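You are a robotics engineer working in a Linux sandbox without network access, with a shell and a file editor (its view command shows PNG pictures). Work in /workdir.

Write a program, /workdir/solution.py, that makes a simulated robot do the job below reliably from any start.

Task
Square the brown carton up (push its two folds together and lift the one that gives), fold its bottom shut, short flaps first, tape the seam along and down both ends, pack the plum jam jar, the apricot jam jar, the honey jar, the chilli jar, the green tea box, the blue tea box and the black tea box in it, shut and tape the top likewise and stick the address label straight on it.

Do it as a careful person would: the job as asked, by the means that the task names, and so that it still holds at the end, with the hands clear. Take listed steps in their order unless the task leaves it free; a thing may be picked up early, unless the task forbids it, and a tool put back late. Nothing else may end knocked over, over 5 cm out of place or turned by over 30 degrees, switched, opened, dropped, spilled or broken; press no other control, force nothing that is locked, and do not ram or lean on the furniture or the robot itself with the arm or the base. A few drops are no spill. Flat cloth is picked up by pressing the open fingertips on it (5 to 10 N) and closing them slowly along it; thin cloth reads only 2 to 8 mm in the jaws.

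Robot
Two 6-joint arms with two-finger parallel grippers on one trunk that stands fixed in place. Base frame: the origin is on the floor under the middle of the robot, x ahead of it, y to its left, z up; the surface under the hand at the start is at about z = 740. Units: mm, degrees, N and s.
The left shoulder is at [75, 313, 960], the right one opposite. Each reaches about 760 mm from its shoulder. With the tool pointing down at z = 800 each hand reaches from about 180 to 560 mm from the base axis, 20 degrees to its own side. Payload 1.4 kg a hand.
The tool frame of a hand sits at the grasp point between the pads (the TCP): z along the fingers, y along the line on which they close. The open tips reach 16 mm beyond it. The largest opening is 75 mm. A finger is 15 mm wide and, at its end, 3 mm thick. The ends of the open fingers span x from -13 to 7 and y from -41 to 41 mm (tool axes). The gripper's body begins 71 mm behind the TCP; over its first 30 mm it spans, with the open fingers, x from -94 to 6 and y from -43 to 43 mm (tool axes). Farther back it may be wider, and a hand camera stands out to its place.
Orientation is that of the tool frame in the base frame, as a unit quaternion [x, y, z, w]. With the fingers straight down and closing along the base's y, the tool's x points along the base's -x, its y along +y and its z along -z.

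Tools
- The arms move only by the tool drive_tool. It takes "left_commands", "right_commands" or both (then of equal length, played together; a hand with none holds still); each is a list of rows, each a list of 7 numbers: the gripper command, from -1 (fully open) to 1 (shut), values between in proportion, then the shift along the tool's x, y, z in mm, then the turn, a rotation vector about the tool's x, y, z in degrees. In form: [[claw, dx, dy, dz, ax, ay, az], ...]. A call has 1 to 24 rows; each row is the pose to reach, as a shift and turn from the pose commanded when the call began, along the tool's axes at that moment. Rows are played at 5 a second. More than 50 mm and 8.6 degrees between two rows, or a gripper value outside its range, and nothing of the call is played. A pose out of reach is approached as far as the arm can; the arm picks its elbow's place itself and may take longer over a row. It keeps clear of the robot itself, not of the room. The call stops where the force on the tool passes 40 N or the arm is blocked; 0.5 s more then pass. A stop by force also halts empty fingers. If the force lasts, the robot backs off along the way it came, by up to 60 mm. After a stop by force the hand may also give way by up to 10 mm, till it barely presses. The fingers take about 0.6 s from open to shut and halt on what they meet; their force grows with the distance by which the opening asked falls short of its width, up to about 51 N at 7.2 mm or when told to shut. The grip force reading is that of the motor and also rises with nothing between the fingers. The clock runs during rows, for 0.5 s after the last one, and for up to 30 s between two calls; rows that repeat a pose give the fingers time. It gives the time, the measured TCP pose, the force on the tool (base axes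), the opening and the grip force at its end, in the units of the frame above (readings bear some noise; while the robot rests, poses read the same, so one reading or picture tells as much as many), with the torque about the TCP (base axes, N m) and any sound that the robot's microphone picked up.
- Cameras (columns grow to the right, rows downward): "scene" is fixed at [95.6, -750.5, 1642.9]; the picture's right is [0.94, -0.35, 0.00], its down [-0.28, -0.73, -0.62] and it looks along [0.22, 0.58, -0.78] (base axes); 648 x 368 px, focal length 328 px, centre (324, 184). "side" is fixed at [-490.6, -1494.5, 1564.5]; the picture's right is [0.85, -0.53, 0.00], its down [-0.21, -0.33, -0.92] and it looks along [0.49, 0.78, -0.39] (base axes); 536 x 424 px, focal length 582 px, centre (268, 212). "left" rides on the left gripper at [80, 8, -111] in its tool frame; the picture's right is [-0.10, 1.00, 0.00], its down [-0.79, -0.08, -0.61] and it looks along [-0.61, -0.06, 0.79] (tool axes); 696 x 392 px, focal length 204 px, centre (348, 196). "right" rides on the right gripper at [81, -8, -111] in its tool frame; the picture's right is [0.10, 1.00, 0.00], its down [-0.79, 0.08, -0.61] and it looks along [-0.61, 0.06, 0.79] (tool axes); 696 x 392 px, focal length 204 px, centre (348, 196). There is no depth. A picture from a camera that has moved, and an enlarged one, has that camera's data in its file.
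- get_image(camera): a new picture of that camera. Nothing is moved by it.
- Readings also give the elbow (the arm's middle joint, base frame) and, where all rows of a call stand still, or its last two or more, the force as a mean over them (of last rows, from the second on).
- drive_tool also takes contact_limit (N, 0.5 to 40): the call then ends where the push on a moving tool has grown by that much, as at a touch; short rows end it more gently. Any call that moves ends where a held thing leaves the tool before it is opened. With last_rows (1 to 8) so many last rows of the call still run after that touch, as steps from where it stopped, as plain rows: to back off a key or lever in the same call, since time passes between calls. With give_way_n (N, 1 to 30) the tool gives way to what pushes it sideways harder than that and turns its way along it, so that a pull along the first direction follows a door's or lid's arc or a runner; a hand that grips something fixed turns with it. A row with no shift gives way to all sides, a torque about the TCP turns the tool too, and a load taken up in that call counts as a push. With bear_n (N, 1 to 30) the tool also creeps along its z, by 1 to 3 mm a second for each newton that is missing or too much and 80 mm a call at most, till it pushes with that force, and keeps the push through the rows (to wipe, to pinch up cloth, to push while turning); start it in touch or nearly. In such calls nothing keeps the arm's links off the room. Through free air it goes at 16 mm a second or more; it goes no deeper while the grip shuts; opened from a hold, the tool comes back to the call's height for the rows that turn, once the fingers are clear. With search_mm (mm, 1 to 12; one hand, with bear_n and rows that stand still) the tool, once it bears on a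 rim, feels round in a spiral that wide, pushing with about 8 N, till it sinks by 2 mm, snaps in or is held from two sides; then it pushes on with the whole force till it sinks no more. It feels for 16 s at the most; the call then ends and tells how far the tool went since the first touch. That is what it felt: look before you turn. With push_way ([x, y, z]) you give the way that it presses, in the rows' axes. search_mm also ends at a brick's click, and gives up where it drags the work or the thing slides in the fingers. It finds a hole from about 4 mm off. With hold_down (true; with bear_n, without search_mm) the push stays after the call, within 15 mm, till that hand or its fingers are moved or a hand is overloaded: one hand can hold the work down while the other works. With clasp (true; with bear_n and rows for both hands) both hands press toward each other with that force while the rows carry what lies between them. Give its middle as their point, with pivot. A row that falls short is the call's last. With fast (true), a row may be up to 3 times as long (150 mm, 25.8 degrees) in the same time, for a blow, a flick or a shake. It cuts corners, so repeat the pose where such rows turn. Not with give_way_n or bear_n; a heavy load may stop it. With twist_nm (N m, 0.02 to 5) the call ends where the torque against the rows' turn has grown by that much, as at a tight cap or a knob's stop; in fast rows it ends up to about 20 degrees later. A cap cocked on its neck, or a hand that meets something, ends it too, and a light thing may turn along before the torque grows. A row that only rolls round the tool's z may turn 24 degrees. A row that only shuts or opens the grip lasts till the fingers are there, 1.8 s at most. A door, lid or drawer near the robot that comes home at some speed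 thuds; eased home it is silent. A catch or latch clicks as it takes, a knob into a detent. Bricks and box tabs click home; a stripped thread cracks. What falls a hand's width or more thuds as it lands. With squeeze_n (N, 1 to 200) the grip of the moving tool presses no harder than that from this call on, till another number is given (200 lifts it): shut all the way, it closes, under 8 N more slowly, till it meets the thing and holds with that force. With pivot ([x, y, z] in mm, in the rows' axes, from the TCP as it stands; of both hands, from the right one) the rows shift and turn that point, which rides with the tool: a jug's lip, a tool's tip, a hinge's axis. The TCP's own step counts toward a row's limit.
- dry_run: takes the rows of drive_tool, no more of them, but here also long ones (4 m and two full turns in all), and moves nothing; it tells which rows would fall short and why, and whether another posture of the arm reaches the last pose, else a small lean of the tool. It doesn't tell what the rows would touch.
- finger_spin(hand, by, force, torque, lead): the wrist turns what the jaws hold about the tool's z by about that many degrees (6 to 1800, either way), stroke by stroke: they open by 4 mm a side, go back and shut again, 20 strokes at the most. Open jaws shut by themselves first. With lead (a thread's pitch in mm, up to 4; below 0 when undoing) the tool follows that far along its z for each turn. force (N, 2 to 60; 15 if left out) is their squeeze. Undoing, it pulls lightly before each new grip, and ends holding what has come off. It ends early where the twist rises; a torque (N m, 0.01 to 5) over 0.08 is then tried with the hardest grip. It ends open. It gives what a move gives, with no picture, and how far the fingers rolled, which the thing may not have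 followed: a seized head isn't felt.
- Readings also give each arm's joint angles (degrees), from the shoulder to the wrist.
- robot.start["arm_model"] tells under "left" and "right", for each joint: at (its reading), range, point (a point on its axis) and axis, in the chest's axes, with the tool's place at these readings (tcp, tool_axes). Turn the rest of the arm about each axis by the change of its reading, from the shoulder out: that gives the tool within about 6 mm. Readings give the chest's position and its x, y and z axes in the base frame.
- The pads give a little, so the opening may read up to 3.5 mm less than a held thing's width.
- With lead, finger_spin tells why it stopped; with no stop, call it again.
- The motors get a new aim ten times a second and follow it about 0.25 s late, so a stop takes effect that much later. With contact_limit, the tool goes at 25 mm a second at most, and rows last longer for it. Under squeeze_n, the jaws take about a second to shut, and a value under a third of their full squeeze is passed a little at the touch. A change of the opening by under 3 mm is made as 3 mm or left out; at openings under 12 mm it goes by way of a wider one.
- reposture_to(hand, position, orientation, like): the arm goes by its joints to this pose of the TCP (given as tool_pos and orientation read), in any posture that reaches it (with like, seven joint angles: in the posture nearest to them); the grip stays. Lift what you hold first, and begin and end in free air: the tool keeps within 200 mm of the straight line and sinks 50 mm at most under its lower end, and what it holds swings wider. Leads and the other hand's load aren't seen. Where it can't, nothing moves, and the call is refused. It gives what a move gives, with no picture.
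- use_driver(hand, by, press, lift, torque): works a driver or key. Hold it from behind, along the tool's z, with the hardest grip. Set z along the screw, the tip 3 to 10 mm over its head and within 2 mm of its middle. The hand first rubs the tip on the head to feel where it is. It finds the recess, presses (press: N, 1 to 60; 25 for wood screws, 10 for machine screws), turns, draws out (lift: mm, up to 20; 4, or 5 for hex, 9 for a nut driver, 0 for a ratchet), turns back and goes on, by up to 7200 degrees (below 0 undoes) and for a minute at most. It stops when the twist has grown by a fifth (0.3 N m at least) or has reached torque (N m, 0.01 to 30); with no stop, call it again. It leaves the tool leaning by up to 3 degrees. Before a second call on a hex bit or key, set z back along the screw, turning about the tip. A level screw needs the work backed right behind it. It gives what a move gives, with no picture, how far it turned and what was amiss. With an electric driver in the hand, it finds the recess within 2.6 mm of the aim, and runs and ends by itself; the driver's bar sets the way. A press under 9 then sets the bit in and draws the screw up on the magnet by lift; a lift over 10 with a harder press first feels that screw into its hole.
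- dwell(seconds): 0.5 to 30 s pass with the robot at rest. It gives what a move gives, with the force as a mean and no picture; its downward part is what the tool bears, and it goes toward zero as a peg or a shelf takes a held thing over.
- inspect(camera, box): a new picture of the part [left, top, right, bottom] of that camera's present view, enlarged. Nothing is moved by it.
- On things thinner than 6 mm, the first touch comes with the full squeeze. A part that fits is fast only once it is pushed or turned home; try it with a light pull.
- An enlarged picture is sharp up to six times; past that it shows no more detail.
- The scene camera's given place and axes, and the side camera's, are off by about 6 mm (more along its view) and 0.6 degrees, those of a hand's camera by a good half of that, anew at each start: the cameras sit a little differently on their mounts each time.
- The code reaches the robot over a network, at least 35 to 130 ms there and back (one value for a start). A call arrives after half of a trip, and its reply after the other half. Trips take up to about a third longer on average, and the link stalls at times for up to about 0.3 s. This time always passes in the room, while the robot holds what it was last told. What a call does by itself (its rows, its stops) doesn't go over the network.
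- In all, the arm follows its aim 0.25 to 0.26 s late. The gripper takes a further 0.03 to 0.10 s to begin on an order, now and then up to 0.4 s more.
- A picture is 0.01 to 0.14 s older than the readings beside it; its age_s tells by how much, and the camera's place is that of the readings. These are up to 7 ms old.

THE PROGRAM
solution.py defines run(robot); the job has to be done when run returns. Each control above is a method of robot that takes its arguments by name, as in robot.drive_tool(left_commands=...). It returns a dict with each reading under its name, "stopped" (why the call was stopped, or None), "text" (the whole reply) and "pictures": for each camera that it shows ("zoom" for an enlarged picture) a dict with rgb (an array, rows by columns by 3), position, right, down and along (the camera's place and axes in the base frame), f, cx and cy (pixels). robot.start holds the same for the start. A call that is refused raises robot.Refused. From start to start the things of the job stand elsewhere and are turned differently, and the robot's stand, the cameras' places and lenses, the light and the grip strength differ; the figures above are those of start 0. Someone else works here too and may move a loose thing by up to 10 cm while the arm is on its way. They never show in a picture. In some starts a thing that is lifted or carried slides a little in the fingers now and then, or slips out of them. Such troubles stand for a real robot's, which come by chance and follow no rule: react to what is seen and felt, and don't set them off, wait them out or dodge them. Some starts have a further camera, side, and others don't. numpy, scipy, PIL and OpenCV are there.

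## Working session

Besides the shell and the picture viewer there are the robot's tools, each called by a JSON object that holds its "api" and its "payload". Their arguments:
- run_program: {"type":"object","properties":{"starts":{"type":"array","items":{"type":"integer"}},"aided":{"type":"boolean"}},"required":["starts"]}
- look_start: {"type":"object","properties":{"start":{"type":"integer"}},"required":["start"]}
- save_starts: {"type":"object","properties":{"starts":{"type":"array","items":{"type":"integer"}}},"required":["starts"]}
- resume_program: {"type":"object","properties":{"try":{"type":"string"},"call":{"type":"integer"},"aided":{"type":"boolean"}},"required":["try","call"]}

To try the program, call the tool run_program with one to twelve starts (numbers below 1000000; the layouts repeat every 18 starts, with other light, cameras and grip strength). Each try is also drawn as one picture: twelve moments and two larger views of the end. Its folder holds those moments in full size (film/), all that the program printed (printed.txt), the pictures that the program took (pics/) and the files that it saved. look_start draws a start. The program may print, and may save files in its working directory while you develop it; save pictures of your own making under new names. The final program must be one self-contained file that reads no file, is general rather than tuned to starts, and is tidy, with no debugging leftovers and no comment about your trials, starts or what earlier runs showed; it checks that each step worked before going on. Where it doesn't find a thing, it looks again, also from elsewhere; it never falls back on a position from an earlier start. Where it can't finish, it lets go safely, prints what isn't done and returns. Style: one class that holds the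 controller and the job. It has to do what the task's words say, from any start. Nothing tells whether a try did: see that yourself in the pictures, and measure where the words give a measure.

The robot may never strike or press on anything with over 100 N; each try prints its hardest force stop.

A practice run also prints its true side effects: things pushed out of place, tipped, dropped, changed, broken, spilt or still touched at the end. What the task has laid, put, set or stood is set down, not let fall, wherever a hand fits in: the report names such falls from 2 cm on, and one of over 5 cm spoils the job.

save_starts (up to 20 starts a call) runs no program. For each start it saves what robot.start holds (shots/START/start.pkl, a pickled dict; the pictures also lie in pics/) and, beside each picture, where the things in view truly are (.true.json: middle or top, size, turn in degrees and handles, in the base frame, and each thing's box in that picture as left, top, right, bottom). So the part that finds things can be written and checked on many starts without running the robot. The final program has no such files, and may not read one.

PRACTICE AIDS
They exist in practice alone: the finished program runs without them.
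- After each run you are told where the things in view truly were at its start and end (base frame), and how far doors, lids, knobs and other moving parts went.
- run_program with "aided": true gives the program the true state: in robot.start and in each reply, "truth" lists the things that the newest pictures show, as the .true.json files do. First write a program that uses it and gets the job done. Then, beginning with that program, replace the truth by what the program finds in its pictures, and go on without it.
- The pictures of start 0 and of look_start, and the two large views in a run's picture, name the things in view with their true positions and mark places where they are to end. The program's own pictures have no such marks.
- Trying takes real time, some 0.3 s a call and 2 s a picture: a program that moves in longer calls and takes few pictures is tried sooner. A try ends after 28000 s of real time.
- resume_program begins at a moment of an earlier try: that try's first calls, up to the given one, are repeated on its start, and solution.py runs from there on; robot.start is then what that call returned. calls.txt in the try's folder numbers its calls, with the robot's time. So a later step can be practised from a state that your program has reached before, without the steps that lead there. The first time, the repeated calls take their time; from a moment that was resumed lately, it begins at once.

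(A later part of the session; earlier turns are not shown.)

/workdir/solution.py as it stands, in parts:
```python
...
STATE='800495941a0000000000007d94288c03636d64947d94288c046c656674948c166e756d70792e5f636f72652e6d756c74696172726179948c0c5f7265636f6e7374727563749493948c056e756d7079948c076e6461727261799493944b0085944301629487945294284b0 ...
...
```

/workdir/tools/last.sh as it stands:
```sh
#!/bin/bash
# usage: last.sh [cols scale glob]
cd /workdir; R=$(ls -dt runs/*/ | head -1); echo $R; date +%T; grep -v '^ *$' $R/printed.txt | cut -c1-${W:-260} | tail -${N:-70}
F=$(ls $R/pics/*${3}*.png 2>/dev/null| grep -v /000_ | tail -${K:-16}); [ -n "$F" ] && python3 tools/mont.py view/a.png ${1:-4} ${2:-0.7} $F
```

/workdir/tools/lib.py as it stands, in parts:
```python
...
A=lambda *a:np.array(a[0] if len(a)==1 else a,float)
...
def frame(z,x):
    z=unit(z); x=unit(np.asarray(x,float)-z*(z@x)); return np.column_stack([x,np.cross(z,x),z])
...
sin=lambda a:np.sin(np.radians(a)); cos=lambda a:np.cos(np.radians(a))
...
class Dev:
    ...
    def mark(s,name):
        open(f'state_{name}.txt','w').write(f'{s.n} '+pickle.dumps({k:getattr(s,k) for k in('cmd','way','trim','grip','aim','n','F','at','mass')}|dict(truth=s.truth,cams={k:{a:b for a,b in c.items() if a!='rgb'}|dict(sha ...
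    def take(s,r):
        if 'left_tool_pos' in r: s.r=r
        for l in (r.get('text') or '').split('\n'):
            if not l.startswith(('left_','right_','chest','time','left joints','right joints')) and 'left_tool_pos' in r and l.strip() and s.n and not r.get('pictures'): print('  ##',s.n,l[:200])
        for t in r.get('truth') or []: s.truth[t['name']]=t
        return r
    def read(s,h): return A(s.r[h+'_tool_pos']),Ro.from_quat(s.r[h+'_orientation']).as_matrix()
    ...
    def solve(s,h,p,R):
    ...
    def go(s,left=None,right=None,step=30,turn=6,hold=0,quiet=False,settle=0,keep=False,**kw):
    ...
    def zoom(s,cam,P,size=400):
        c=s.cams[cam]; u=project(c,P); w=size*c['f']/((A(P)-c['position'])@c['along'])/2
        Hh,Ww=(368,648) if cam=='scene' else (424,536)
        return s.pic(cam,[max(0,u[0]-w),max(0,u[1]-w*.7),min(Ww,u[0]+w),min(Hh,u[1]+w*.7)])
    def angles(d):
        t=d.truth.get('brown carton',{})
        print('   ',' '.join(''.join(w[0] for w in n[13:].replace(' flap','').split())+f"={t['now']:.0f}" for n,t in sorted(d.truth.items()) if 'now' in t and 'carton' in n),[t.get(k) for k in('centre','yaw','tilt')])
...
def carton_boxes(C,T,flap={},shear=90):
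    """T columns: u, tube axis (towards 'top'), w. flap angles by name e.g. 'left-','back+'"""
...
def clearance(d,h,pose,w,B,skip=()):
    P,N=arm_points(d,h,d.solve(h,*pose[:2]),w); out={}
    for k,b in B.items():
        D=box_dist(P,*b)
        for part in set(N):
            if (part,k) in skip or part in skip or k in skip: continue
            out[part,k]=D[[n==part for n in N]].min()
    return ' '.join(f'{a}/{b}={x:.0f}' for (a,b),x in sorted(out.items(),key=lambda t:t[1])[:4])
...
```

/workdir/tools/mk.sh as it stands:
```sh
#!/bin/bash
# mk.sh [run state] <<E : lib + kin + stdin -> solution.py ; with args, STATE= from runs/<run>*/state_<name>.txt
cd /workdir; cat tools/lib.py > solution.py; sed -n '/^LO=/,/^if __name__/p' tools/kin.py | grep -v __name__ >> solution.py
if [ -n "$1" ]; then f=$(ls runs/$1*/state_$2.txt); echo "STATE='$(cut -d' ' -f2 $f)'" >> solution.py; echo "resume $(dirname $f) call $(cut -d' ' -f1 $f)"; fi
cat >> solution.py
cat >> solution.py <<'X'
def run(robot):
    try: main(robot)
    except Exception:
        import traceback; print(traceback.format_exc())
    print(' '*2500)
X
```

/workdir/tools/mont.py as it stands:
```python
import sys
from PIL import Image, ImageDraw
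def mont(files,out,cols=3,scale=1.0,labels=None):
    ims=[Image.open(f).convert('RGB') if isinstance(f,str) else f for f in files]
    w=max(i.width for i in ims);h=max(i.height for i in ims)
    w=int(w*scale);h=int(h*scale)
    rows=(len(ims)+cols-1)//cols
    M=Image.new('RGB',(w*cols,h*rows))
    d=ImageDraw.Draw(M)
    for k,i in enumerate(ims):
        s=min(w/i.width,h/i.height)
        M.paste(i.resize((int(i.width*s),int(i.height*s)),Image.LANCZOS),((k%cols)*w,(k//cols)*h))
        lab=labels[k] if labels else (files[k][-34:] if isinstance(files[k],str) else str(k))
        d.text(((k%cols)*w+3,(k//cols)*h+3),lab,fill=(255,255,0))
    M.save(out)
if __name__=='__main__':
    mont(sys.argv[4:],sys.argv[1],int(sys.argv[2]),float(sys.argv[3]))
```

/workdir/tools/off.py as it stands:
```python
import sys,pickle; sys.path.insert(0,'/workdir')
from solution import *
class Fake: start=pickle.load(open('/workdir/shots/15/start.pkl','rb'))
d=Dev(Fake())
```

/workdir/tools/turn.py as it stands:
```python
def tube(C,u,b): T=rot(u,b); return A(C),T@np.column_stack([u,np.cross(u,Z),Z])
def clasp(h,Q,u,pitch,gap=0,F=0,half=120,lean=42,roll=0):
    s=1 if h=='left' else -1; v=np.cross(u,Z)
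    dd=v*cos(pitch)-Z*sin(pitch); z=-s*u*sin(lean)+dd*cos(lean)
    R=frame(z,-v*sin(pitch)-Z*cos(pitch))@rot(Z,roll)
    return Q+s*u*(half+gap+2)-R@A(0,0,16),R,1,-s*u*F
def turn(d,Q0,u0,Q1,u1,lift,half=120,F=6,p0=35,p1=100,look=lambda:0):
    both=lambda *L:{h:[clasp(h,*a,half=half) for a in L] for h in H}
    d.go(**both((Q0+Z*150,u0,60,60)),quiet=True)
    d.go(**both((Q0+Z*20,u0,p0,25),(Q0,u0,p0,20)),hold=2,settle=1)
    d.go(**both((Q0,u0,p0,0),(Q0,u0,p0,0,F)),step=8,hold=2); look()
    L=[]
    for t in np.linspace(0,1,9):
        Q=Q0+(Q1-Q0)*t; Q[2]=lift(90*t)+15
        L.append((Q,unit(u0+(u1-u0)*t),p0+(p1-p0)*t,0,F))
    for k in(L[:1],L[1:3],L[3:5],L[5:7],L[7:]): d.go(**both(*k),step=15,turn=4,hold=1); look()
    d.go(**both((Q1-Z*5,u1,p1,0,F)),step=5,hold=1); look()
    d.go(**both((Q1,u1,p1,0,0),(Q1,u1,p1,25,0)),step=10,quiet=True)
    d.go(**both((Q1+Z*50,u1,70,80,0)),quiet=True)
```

```bash
cd /workdir; W=130 tools/last.sh 4 0.6 zoom
```

```text
runs/028_start15/
10:09:39
[25] go t=56 l p=[431.1  68.3 835.1] e=[-1.3  0.3 -1.8] r=[-0.   0.5  0.1] F=[ 1.6 -0.1 -1.9] w=0.0 q=[ 23  22 143 -53  69  19] 
[25] go t=56 r p=[ 434.4 -237.1  833.9] e=[-3.4  0.3 -2.9] r=[ 0.4  1.2 -0.4] F=[ 0.6  0.5 -1.2] w=0.0 q=[ -9  22 139 -28  41 -12]
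[26] go t=58 l p=[433.2  47.9 839.1] e=[ 0.4 -0.   2.3] r=[-0.4 -0.1 -0.1] F=[-2.1  8.8  0.8] w=0.0 q=[ 27  23 141 -53  72  20] 
[26] go t=58 r p=[ 435.8 -216.2  834.6] e=[-1.6  1.3 -2.2] r=[ 0.1  0.4 -0.1] F=[ 1.7 -6.2 -0.5] w=0.0 q=[ -5  22 140 -33  44  -9]
    bb=0 bw=98 fb=0 lb=-0 lt=1 lw=82 rb=0 rt=0 rw=82 [[474.0, -71.0, 742.0], -89.0, 0]
[28] go t=59 l p=[428.5  47.5 846.6] e=[-4.2 -0.4 -5.2] r=[ 0.4  1.2 -0.3] F=[-0.3  6.  -3.2] w=0.0 q=[ 27  20 141 -48  72  20] 
[28] go t=59 r p=[ 441.1 -215.5  854.5] e=[3.7 2.  2.7] r=[ 0.1 -0.5  0.1] F=[-0.7 -5.3 -1.8] w=0.0 q=[ -5  19 139 -29  44  -9] 
    bb=0 bw=98 fb=0 lb=-0 lt=1 lw=83 rb=0 rt=0 rw=83 [[471.0, -76.0, 753.0], -87.0, 4]
[30] go t=61 l p=[429.7  64.7 903.1] e=[-2.2  0.5 -8.1] r=[1.1 0.8 0.3] F=[-0.2  4.5 -2.8] w=0.0 q=[ 22  10 126  -9  65  23] 
[30] go t=61 r p=[ 437.5 -199.   914.8] e=[2.1 2.2 3.6] r=[ 0.6 -0.5  0.1] F=[ 0.2 -5.9 -1.9] w=0.0 q=[ -1  12 121  10  46  -6] 
    bb=0 bw=98 fb=0 lb=-0 lt=1 lw=83 rb=0 rt=0 rw=83 [[431.0, -64.0, 806.0], -87.0, 25]
[32] go t=63 l p=[429.6  81.7 941.7] e=[-2.1  1.3 -5.6] r=[0.9 0.4 0. ] F=[-3.3  5.2 -1.2] w=0.0 q=[ 17  14 107  21  57  23] 
[32] go t=63 r p=[ 433.9 -183.2  950.3] e=[-0.1  1.9  3. ] r=[ 0.8 -0.3  0.1] F=[-1.8 -5.8 -1.9] w=0.0 q=[  1  18 101  39  48  -3]
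    bb=0 bw=98 fb=0 lb=-0 lt=1 lw=85 rb=0 rt=0 rw=85 [[358.0, -49.0, 883.0], -88.0, 73]
[34] go t=65 l p=[428.7  97.5 950.5] e=[-3.1  1.  -4.6] r=[ 1.2  0.1 -0.1] F=[-3.7  5.6 -1.3] w=0.0 q=[14 23 91 45 52 21] 
[34] go t=65 r p=[ 434.8 -167.6  956.4] e=[1.8 1.3 1.3] r=[ 0.4 -0.5 -0.2] F=[-2.1 -5.2 -1.1] w=0.0 q=[ 3 29 82 60 48  0] 
    bb=0 bw=98 fb=0 lb=-0 lt=1 lw=85 rb=0 rt=0 rw=85 [[344.0, -34.0, 914.0], -87.0, 89]
[36] go t=67 l p=[428.5 112.3 931.1] e=[-3.5 -0.4 -2.1] r=[ 0.8  0.1 -0.4] F=[-3.6  5.  -0.8] w=0.0 q=[11 37 77 63 48 17] 
[36] go t=67 r p=[ 432.8 -152.5  932. ] e=[ 0.8  0.2 -1.2] r=[-0.4 -0.7 -0.1] F=[-2.7 -5.1 -1.8] w=0.0 q=[ 5 43 68 75 48  3] 
    bb=0 bw=98 fb=0 lb=-0 lt=1 lw=86 rb=0 rt=0 rw=86 [[342.0, -18.0, 886.0], -87.0, 85]
[38] go t=68 l p=[430.9 112.6 914. ] e=[-1.2 -0.1  0.8] r=[ 0.4 -0.5 -0.7] F=[-0.4  5.8  0.3] w=0.0 q=[11 38 79 60 48 16] 
[38] go t=68 r p=[ 433.  -151.9  914.4] e=[0.9 0.8 1.2] r=[-0.2 -0.9 -0.2] F=[ 0.7 -5.9  1.9] w=0.0 q=[ 5 43 72 71 48  3] 
    bb=0 bw=98 fb=0 lb=-0 lt=1 lw=85 rb=0 rt=0 rw=85 [[341.0, -17.0, 876.0], -88.0, 90]
    bb=0 bw=98 fb=0 lb=-0 lt=1 lw=85 rb=0 rt=0 rw=85 [[341.0, -17.0, 876.0], -87.0, 90]
```

View /workdir/view/a.png

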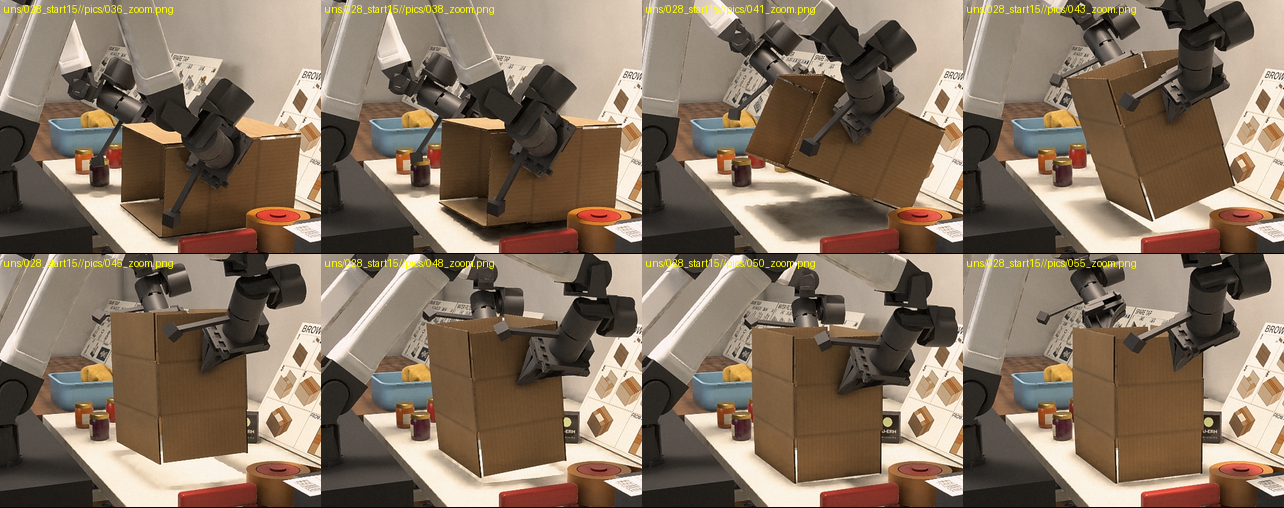

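```bash
cd /workdir
cat > tools/flap.py <<'E'
def standing(d):
    t=d.truth['brown carton inside']; a=np.radians(t['yaw']+90); v=A(np.cos(a),np.sin(a),0)
    return A(*t['top'][:2],740),np.cross(Z,v),v
def on_flap(Hh,n,a,r,R,F=0,off=0,g=1):
    """fingertip on the outside of the flap hinged at Hh with outward normal n"""
    f=Z*cos(a)-n*sin(a); m=n*cos(a)+Z*sin(a)
    K=A([[x,y,16] for x in(-6,7) for y in(-3,3)])@R.T
    return Hh+f*r+m*(1.75+off)-R[:,2]*16+m*((R[:,2]*16)@m-(K@m).min()),R,g,-m*F
E
(cat tools/flap.py; cat <<'E'
def main(robot):
    d=Dev(robot,state=STATE); C,u,v=standing(d); print(C,u)
    def look(tag): d.zoom('scene',C+Z*200,450); print(tag,end=''); d.angles()
    def dwell(t): d.n+=1;d.take(robot.dwell(seconds=t))
    S={'left':1,'right':-1}
    def both(L,r=58,off=0): return {h:[on_flap(C+s*u*118.3+Z*183.5-v*10,s*u,a,r,frame(-Z*cos(25)-s*u*sin(25)+v*.15,-s*u),0,off) for a in L] for h,s in S.items()}
    d.go(**both([-30,-10],off=10),hold=1)
    for top,hold in((45,0),(90,0),(90,20),(115,0),(135,0),(135,15)):
        d.go(**both(range(0,top+1,15 if top!=115 else 23)),step=15,hold=1); look(f'at {top}')
        if hold: dwell(hold)
        d.go(**both(range(top,-1,-15),off=8),step=20,quiet=True); look('   rest')
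    dwell(20); look('later'); d.mark('short')
E
) | tools/mk.sh 028 up; python3 - <<'E'
exec(open('/workdir/tools/off.py').read())
u,v=Y,X;C=A(427,-15,740)
for a in(-30,0,45,90,135):
    B=carton_boxes(C+Z*136.5,np.column_stack([u,-Z,v]),{'left-':max(a,0),'right-':max(a,0)})
    for h,s in(('left',1),('right',-1)):
        p=on_flap(C+s*u*118.3+Z*183.5-v*10,s*u,a,58,frame(-Z*cos(25)-s*u*sin(25)+v*.15,-s*u)); print(a,h,d.solve(h,*p[:2]).round(),clearance(d,h,p,0,B,skip=('tip',)))
E
```

```text
resume runs/028_start15 call 43
-30 left [  8.   7. 103.  53.  67. 102.] finger/left-=37 finger/front-=71 body/left-=74 finger/left=74
-30 right [ 3. 12. 99. 60. 66. 89.] finger/right-=37 finger/front-=71 body/right-=74 finger/right=74
0 left [ 13.   8. 100.  53.  68. 107.] finger/left-=8 finger/front-=55 body/left-=59 body/front-=61
0 right [ 8. 12. 96. 60. 67. 94.] finger/right-=8 finger/front-=55 body/right-=59 body/front-=61
45 left [ 20.  10. 101.  47.  70. 115.] finger/left-=17 body/front-=30 finger/front-=41 finger/left=53
45 right [ 15.  13.  98.  54.  69. 102.] finger/right-=17 body/front-=30 finger/front-=41 finger/right=53
90 left [ 23.  14. 105.  39.  70. 116.] finger/left-=11 body/front-=17 finger/left=23 finger/front-=37
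90 right [ 18.  16. 104.  44.  70. 105.] finger/right-=11 body/front-=15 finger/right=23 finger/front-=36
135 left [ 22.  15. 113.  29.  71. 116.] finger/left-=-1 finger/left=-1 body/front-=15 body/left=27
135 right [ 17.  18. 110.  36.  69. 104.] finger/right-=-1 finger/right=-1 body/front-=15 body/right=27
```

{"api": "resume_program", "payload": {"try": "runs/028_start15", "call": 43, "aided": true}}

```text
start 15: the program ran to its end; ended at 165 s after 29 calls; force stops 0; side effects: none; picture: runs/029_start15/film.png
truly, at the start (base frame, mm): brown carton middle [463.0, 70.0, 742.0], turned -90.0 degrees; plum jam jar middle [343.0, 237.0, 771.0], turned -158.0 degrees; brown carton inside top [418.0, 70.0, 828.0], turned -90.0 degrees; apricot jam jar middle [340.0, 377.0, 771.0], turned 73.0 degrees; honey jar middle [478.0, 342.0, 771.0], turned -95.0 degrees; chilli jar middle [429.0, 412.0, 771.0], turned 163.0 degrees; green tea box middle [541.0, 331.0, 774.0], turned 80.0 degrees; blue tea box middle [631.0, 294.0, 774.0], turned 121.0 degrees; black tea box middle [644.0, 83.0, 774.0], turned -38.0 degrees; address label middle [513.0, -455.0, 815.0], turned -90.0 degrees; brown carton back bottom flap middle [369.0, -100.0, 752.0], turned to 0.0 degrees (shut 90.0, open 0.0); brown carton front bottom flap middle [369.0, 70.0, 742.0], turned to 0.0 degrees (shut 90.0, open 0.0); brown carton right bottom flap middle [373.0, -135.0, 745.0], turned to -0.0 degrees (shut 90.0, open 0.0); brown carton left bottom flap middle [373.0, 105.0, 749.0], turned to 0.0 degrees (shut 90.0, open 0.0); brown carton back wall middle [463.0, -100.0, 752.0], turned to 178.0 degrees (shut 90.0, open 0.0); brown carton right wall middle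 [463.0, -135.0, 745.0], turned to 2.0 degrees (shut 90.0, open 0.0)
truly, at the end (base frame, mm): brown carton middle [344.0, -15.0, 876.0], turned -87.0 degrees; plum jam jar middle [343.0, 237.0, 771.0], turned -158.0 degrees; brown carton inside top [431.0, -11.0, 921.0], turned -87.0 degrees; apricot jam jar middle [340.0, 377.0, 771.0], turned 73.0 degrees; honey jar middle [478.0, 342.0, 771.0], turned -95.0 degrees; chilli jar middle [429.0, 412.0, 771.0], turned 163.0 degrees; green tea box middle [541.0, 331.0, 774.0], turned 80.0 degrees; blue tea box middle [631.0, 294.0, 774.0], turned 121.0 degrees; black tea box middle [648.0, 82.0, 774.0], turned -33.0 degrees; address label middle [513.0, -455.0, 815.0], turned -90.0 degrees; brown carton right bottom flap middle [437.0, -98.0, 943.0], turned to 63.1 degrees (shut 90.0, open 0.0); brown carton left bottom flap middle [425.0, 68.0, 942.0], turned to 63.8 degrees (shut 90.0, open 0.0); brown carton right wall middle [438.0, -136.0, 876.0], turned to 87.4 degrees (shut 90.0, open 0.0); brown carton left wall middle [425.0, 107.0, 876.0], turned to 87.4 degrees (shut 90.0, open 0.0); brown carton front bottom flap middle [343.0, -15.0, 970.0], turned to -1.4 degrees (shut 90.0, open 0.0); brown carton back bottom flap middle [519.0, -13.0, 970.0], turned to -1.5 degrees (shut 90.0, open 0.0)
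truly, parts that move: brown carton back bottom flap turns from 90 (shut) to 0 (open) degrees: 0 at the start, -1.9 to 0 on the way, -1.5 at the end; brown carton front bottom flap turns from 90 (shut) to 0 (open) degrees: 0 at the start, -1.7 to 1.3 on the way, -1.4 at the end; brown carton right bottom flap turns from 90 (shut) to 0 (open) degrees: -0 at the start, -0 to 108 on the way, 63.1 at the end; brown carton left bottom flap turns from 90 (shut) to 0 (open) degrees: 0 at the start, 0 to 108.1 on the way, 63.8 at the end; brown carton back wall turns from 90 (shut) to 0 (open) degrees: 178 at the start, 92.2 to 178 on the way, 92.2 at the end; brown carton right wall turns from 90 (shut) to 0 (open) degrees: 2 at the start, 2 to 87.8 on the way, 87.4 at the end; brown carton right top flap turns from 90 (shut) to 0 (open) degrees: 0 at the start, 0 to 0 on the way, 0 at the end; brown carton left wall turns from 90 (shut) to 0 (open) degrees: 81.8 at the start, 81.8 to 87.8 on the way, 87.4 at the end
```

```bash
cd /workdir; W=130 tools/last.sh 5 0.5 zoom | grep -v '!!'
```

```text
runs/029_start15/
10:13:27
[427. -13. 740.] [-0.1  1.   0. ]
[44] go t=76 l p=[406.  139.1 989.1] e=[-0.7 -0.4 -2.7] r=[-0.1  0.2 -0.1] F=[ 0.   1.  -1.6] w=0.0 q=[ 10   4 106  52  68 107] 
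[44] go t=76 r p=[ 421.6 -163.8  990.3] e=[-1.   3.  -1.4] r=[0.1 0.5 0.5] F=[-0.3 -0.2 -1.2] w=0.0 q=[ 5 16 93 63 66 87] 
[45] go t=79 l p=[417.8  88.6 981.7] e=[ 7.7 15.2 -0.3] r=[ 2.4 -0.4  0.9] F=[-2.3  6.5  0.2] w=0.0 q=[ 19   8 102  48  73 117] 
[45] go t=79 r p=[ 424.  -117.7  980. ] e=[  4.7 -16.9  -2.1] r=[-3.  -0.1 -2. ] F=[ 1.3 -6.4  4.2] w=0.0 q=[13 16 94 58 71 98] 
at 45    bb=-1 bw=98 fb=-0 lb=31 lt=1 lw=85 rb=33 rt=0 rw=85 [[340.0, -11.0, 876.0], -88.0, 90]
   rest    bb=-1 bw=98 fb=-0 lb=12 lt=1 lw=85 rb=14 rt=0 rw=85 [[340.0, -11.0, 876.0], -88.0, 90]
[49] go t=83 l p=[417.1  59.4 953.2] e=[ 5.9  6.2 10.6] r=[-0.7 -0.9 -2.8] F=[-1.3  5.   5.6] w=0.0 q=[ 22  12 106  39  70 117] 
[49] go t=83 r p=[425.  -88.2 953.7] e=[ 6.8 -7.7 11.1] r=[-0.3 -1.6 -1.3] F=[-0.6 -5.   7.5] w=0.0 q=[ 17  17 100  47  70 102] 
at 90    bb=-2 bw=98 fb=-2 lb=73 lt=1 lw=87 rb=74 rt=0 rw=87 [[345.0, -13.0, 876.0], -88.0, 90]
   rest    bb=-2 bw=98 fb=-2 lb=36 lt=1 lw=87 rb=36 rt=0 rw=87 [[342.0, -13.0, 876.0], -87.0, 90]
[53] go t=88 l p=[412.   54.7 951.8] e=[0.9 1.5 9.2] r=[-1.5 -0.4 -3.9] F=[-0.8  3.5  4.4] w=0.0 q=[ 23  12 107  39  69 117] 
[53] go t=88 r p=[420.4 -81.7 954. ] e=[ 2.3 -1.1 11.4] r=[ 0.9 -1.6 -0.4] F=[-0.9 -3.4  3.9] w=0.0 q=[ 18  17 101  46  69 102] 
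at 90    bb=-2 bw=98 fb=-2 lb=76 lt=1 lw=87 rb=76 rt=0 rw=87 [[344.0, -14.0, 876.0], -88.0, 90]
   rest    bb=-2 bw=98 fb=-2 lb=46 lt=1 lw=87 rb=46 rt=0 rw=87 [[343.0, -14.0, 876.0], -88.0, 90]
[58] go t=114 l p=[412.9  55.  930. ] e=[ 1.9 -0.8 10.5] r=[-2.1 -0.4 -4. ] F=[-2.   1.1  5.3] w=0.0 q=[ 22  13 110  33  69 116] 
[58] go t=114 r p=[419.6 -82.  930.5] e=[ 1.3  1.1 11.1] r=[ 1.5 -0.9  0.3] F=[-0.3 -1.9  4.2] w=0.0 q=[ 17  19 104  42  68 101] 
at 115    bb=-2 bw=98 fb=-2 lb=99 lt=1 lw=88 rb=101 rt=0 rw=88 [[346.0, -14.0, 876.0], -88.0, 90]
   rest    bb=-1 bw=98 fb=-1 lb=51 lt=1 lw=88 rb=52 rt=0 rw=88 [[346.0, -15.0, 876.0], -88.0, 90]
[62] go t=120 l p=[415.8  55.2 920.1] e=[ 5.3 -9.6 17.8] r=[-3.6 -1.9 -3.7] F=[-0.2 -1.5  3.3] w=0.0 q=[ 22  13 113  28  68 116] 
[62] go t=120 r p=[422.8 -80.6 921.3] e=[ 4.  11.4 19. ] r=[ 3.5 -2.   1. ] F=[-1.5  1.1  5.6] w=0.0 q=[ 17  20 106  38  66 100] 
at 135    bb=-1 bw=92 fb=-1 lb=108 lt=1 lw=88 rb=108 rt=0 rw=88 [[346.0, -15.0, 876.0], -88.0, 90]
   rest    bb=-1 bw=92 fb=-1 lb=56 lt=1 lw=87 rb=57 rt=0 rw=87 [[344.0, -15.0, 876.0], -87.0, 90]
[66] go t=126 l p=[416.1  55.1 920. ] e=[ 5.5 -9.7 17.7] r=[-3.8 -2.1 -3.6] F=[-0.2 -0.2  5.1] w=0.0 q=[ 22  13 114  27  68 117] 
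[66] go t=126 r p=[421.6 -81.1 921.6] e=[ 2.8 11.  19.3] r=[ 4.  -1.8  1. ] F=[-1.1 -0.5  6.8] w=0.0 q=[ 17  19 106  37  65 100] 
at 135    bb=-1 bw=92 fb=-1 lb=108 lt=1 lw=88 rb=108 rt=0 rw=88 [[346.0, -15.0, 876.0], -87.0, 90]
   rest    bb=-2 bw=92 fb=-1 lb=64 lt=1 lw=87 rb=63 rt=0 rw=87 [[344.0, -15.0, 876.0], -87.0, 90]
later    bb=-2 bw=92 fb=-1 lb=64 lt=1 lw=87 rb=63 rt=0 rw=87 [[344.0, -15.0, 876.0], -87.0, 90]
```

View /workdir/view/a.png

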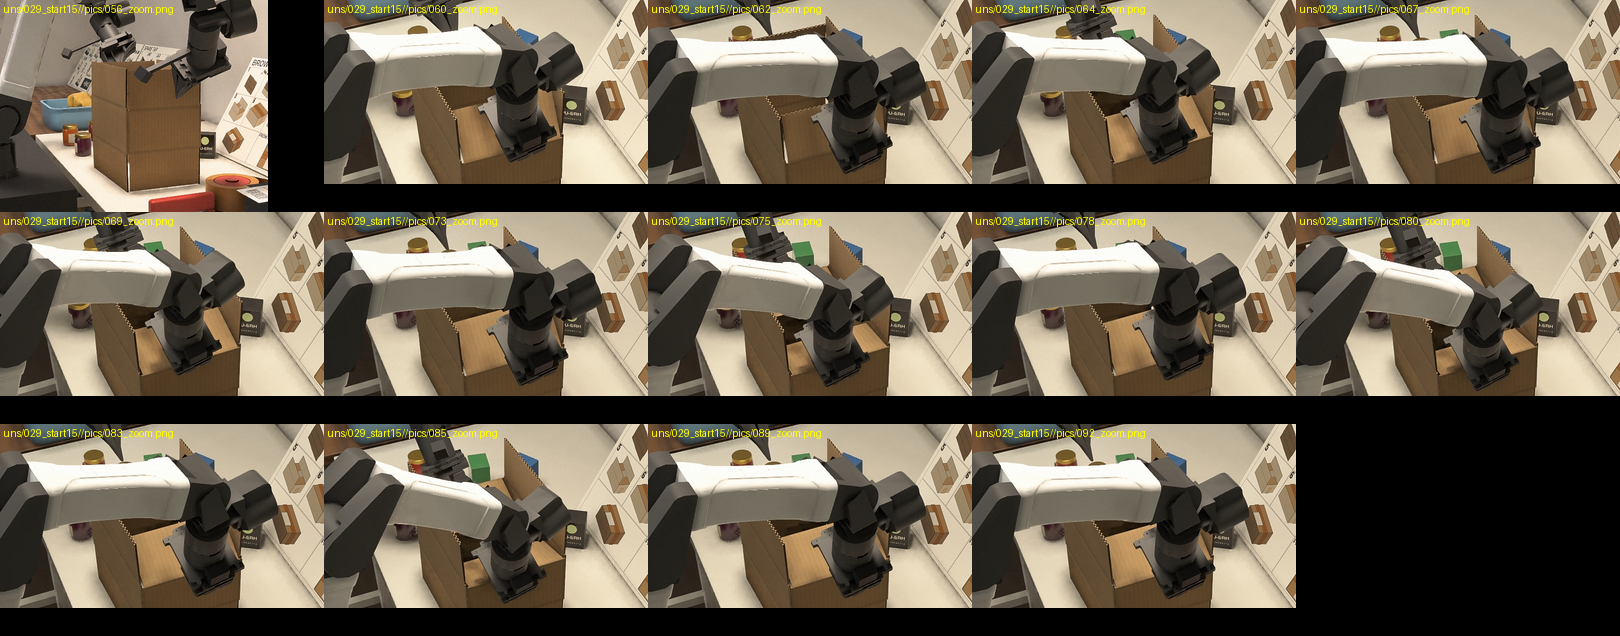

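```bash
cd /workdir && ls tools && wc -l tools/*.py
```

```text
ba.py
ba2.py
ba3.py
ba4.py
ba5.py
fit0.py
fit1.py
fit2.py
fit3.py
flap.py
gun.py
kin.py
last.sh
lib.py
lib_old.py
mk.sh
mont.py
off.py
pin.py
rect.py
sq.py
summ.py
topviews.py
turn.py
   59 tools/ba.py
   16 tools/ba2.py
   34 tools/ba3.py
   21 tools/ba4.py
   21 tools/ba5.py
   68 tools/fit0.py
   30 tools/fit1.py
    9 tools/fit2.py
   59 tools/fit3.py
    8 tools/flap.py
   18 tools/gun.py
   43 tools/kin.py
  175 tools/lib.py
   88 tools/lib_old.py
   17 tools/mont.py
    4 tools/off.py
   21 tools/pin.py
   28 tools/rect.py
   29 tools/sq.py
   10 tools/summ.py
   21 tools/topviews.py
   19 tools/turn.py
  798 total
```

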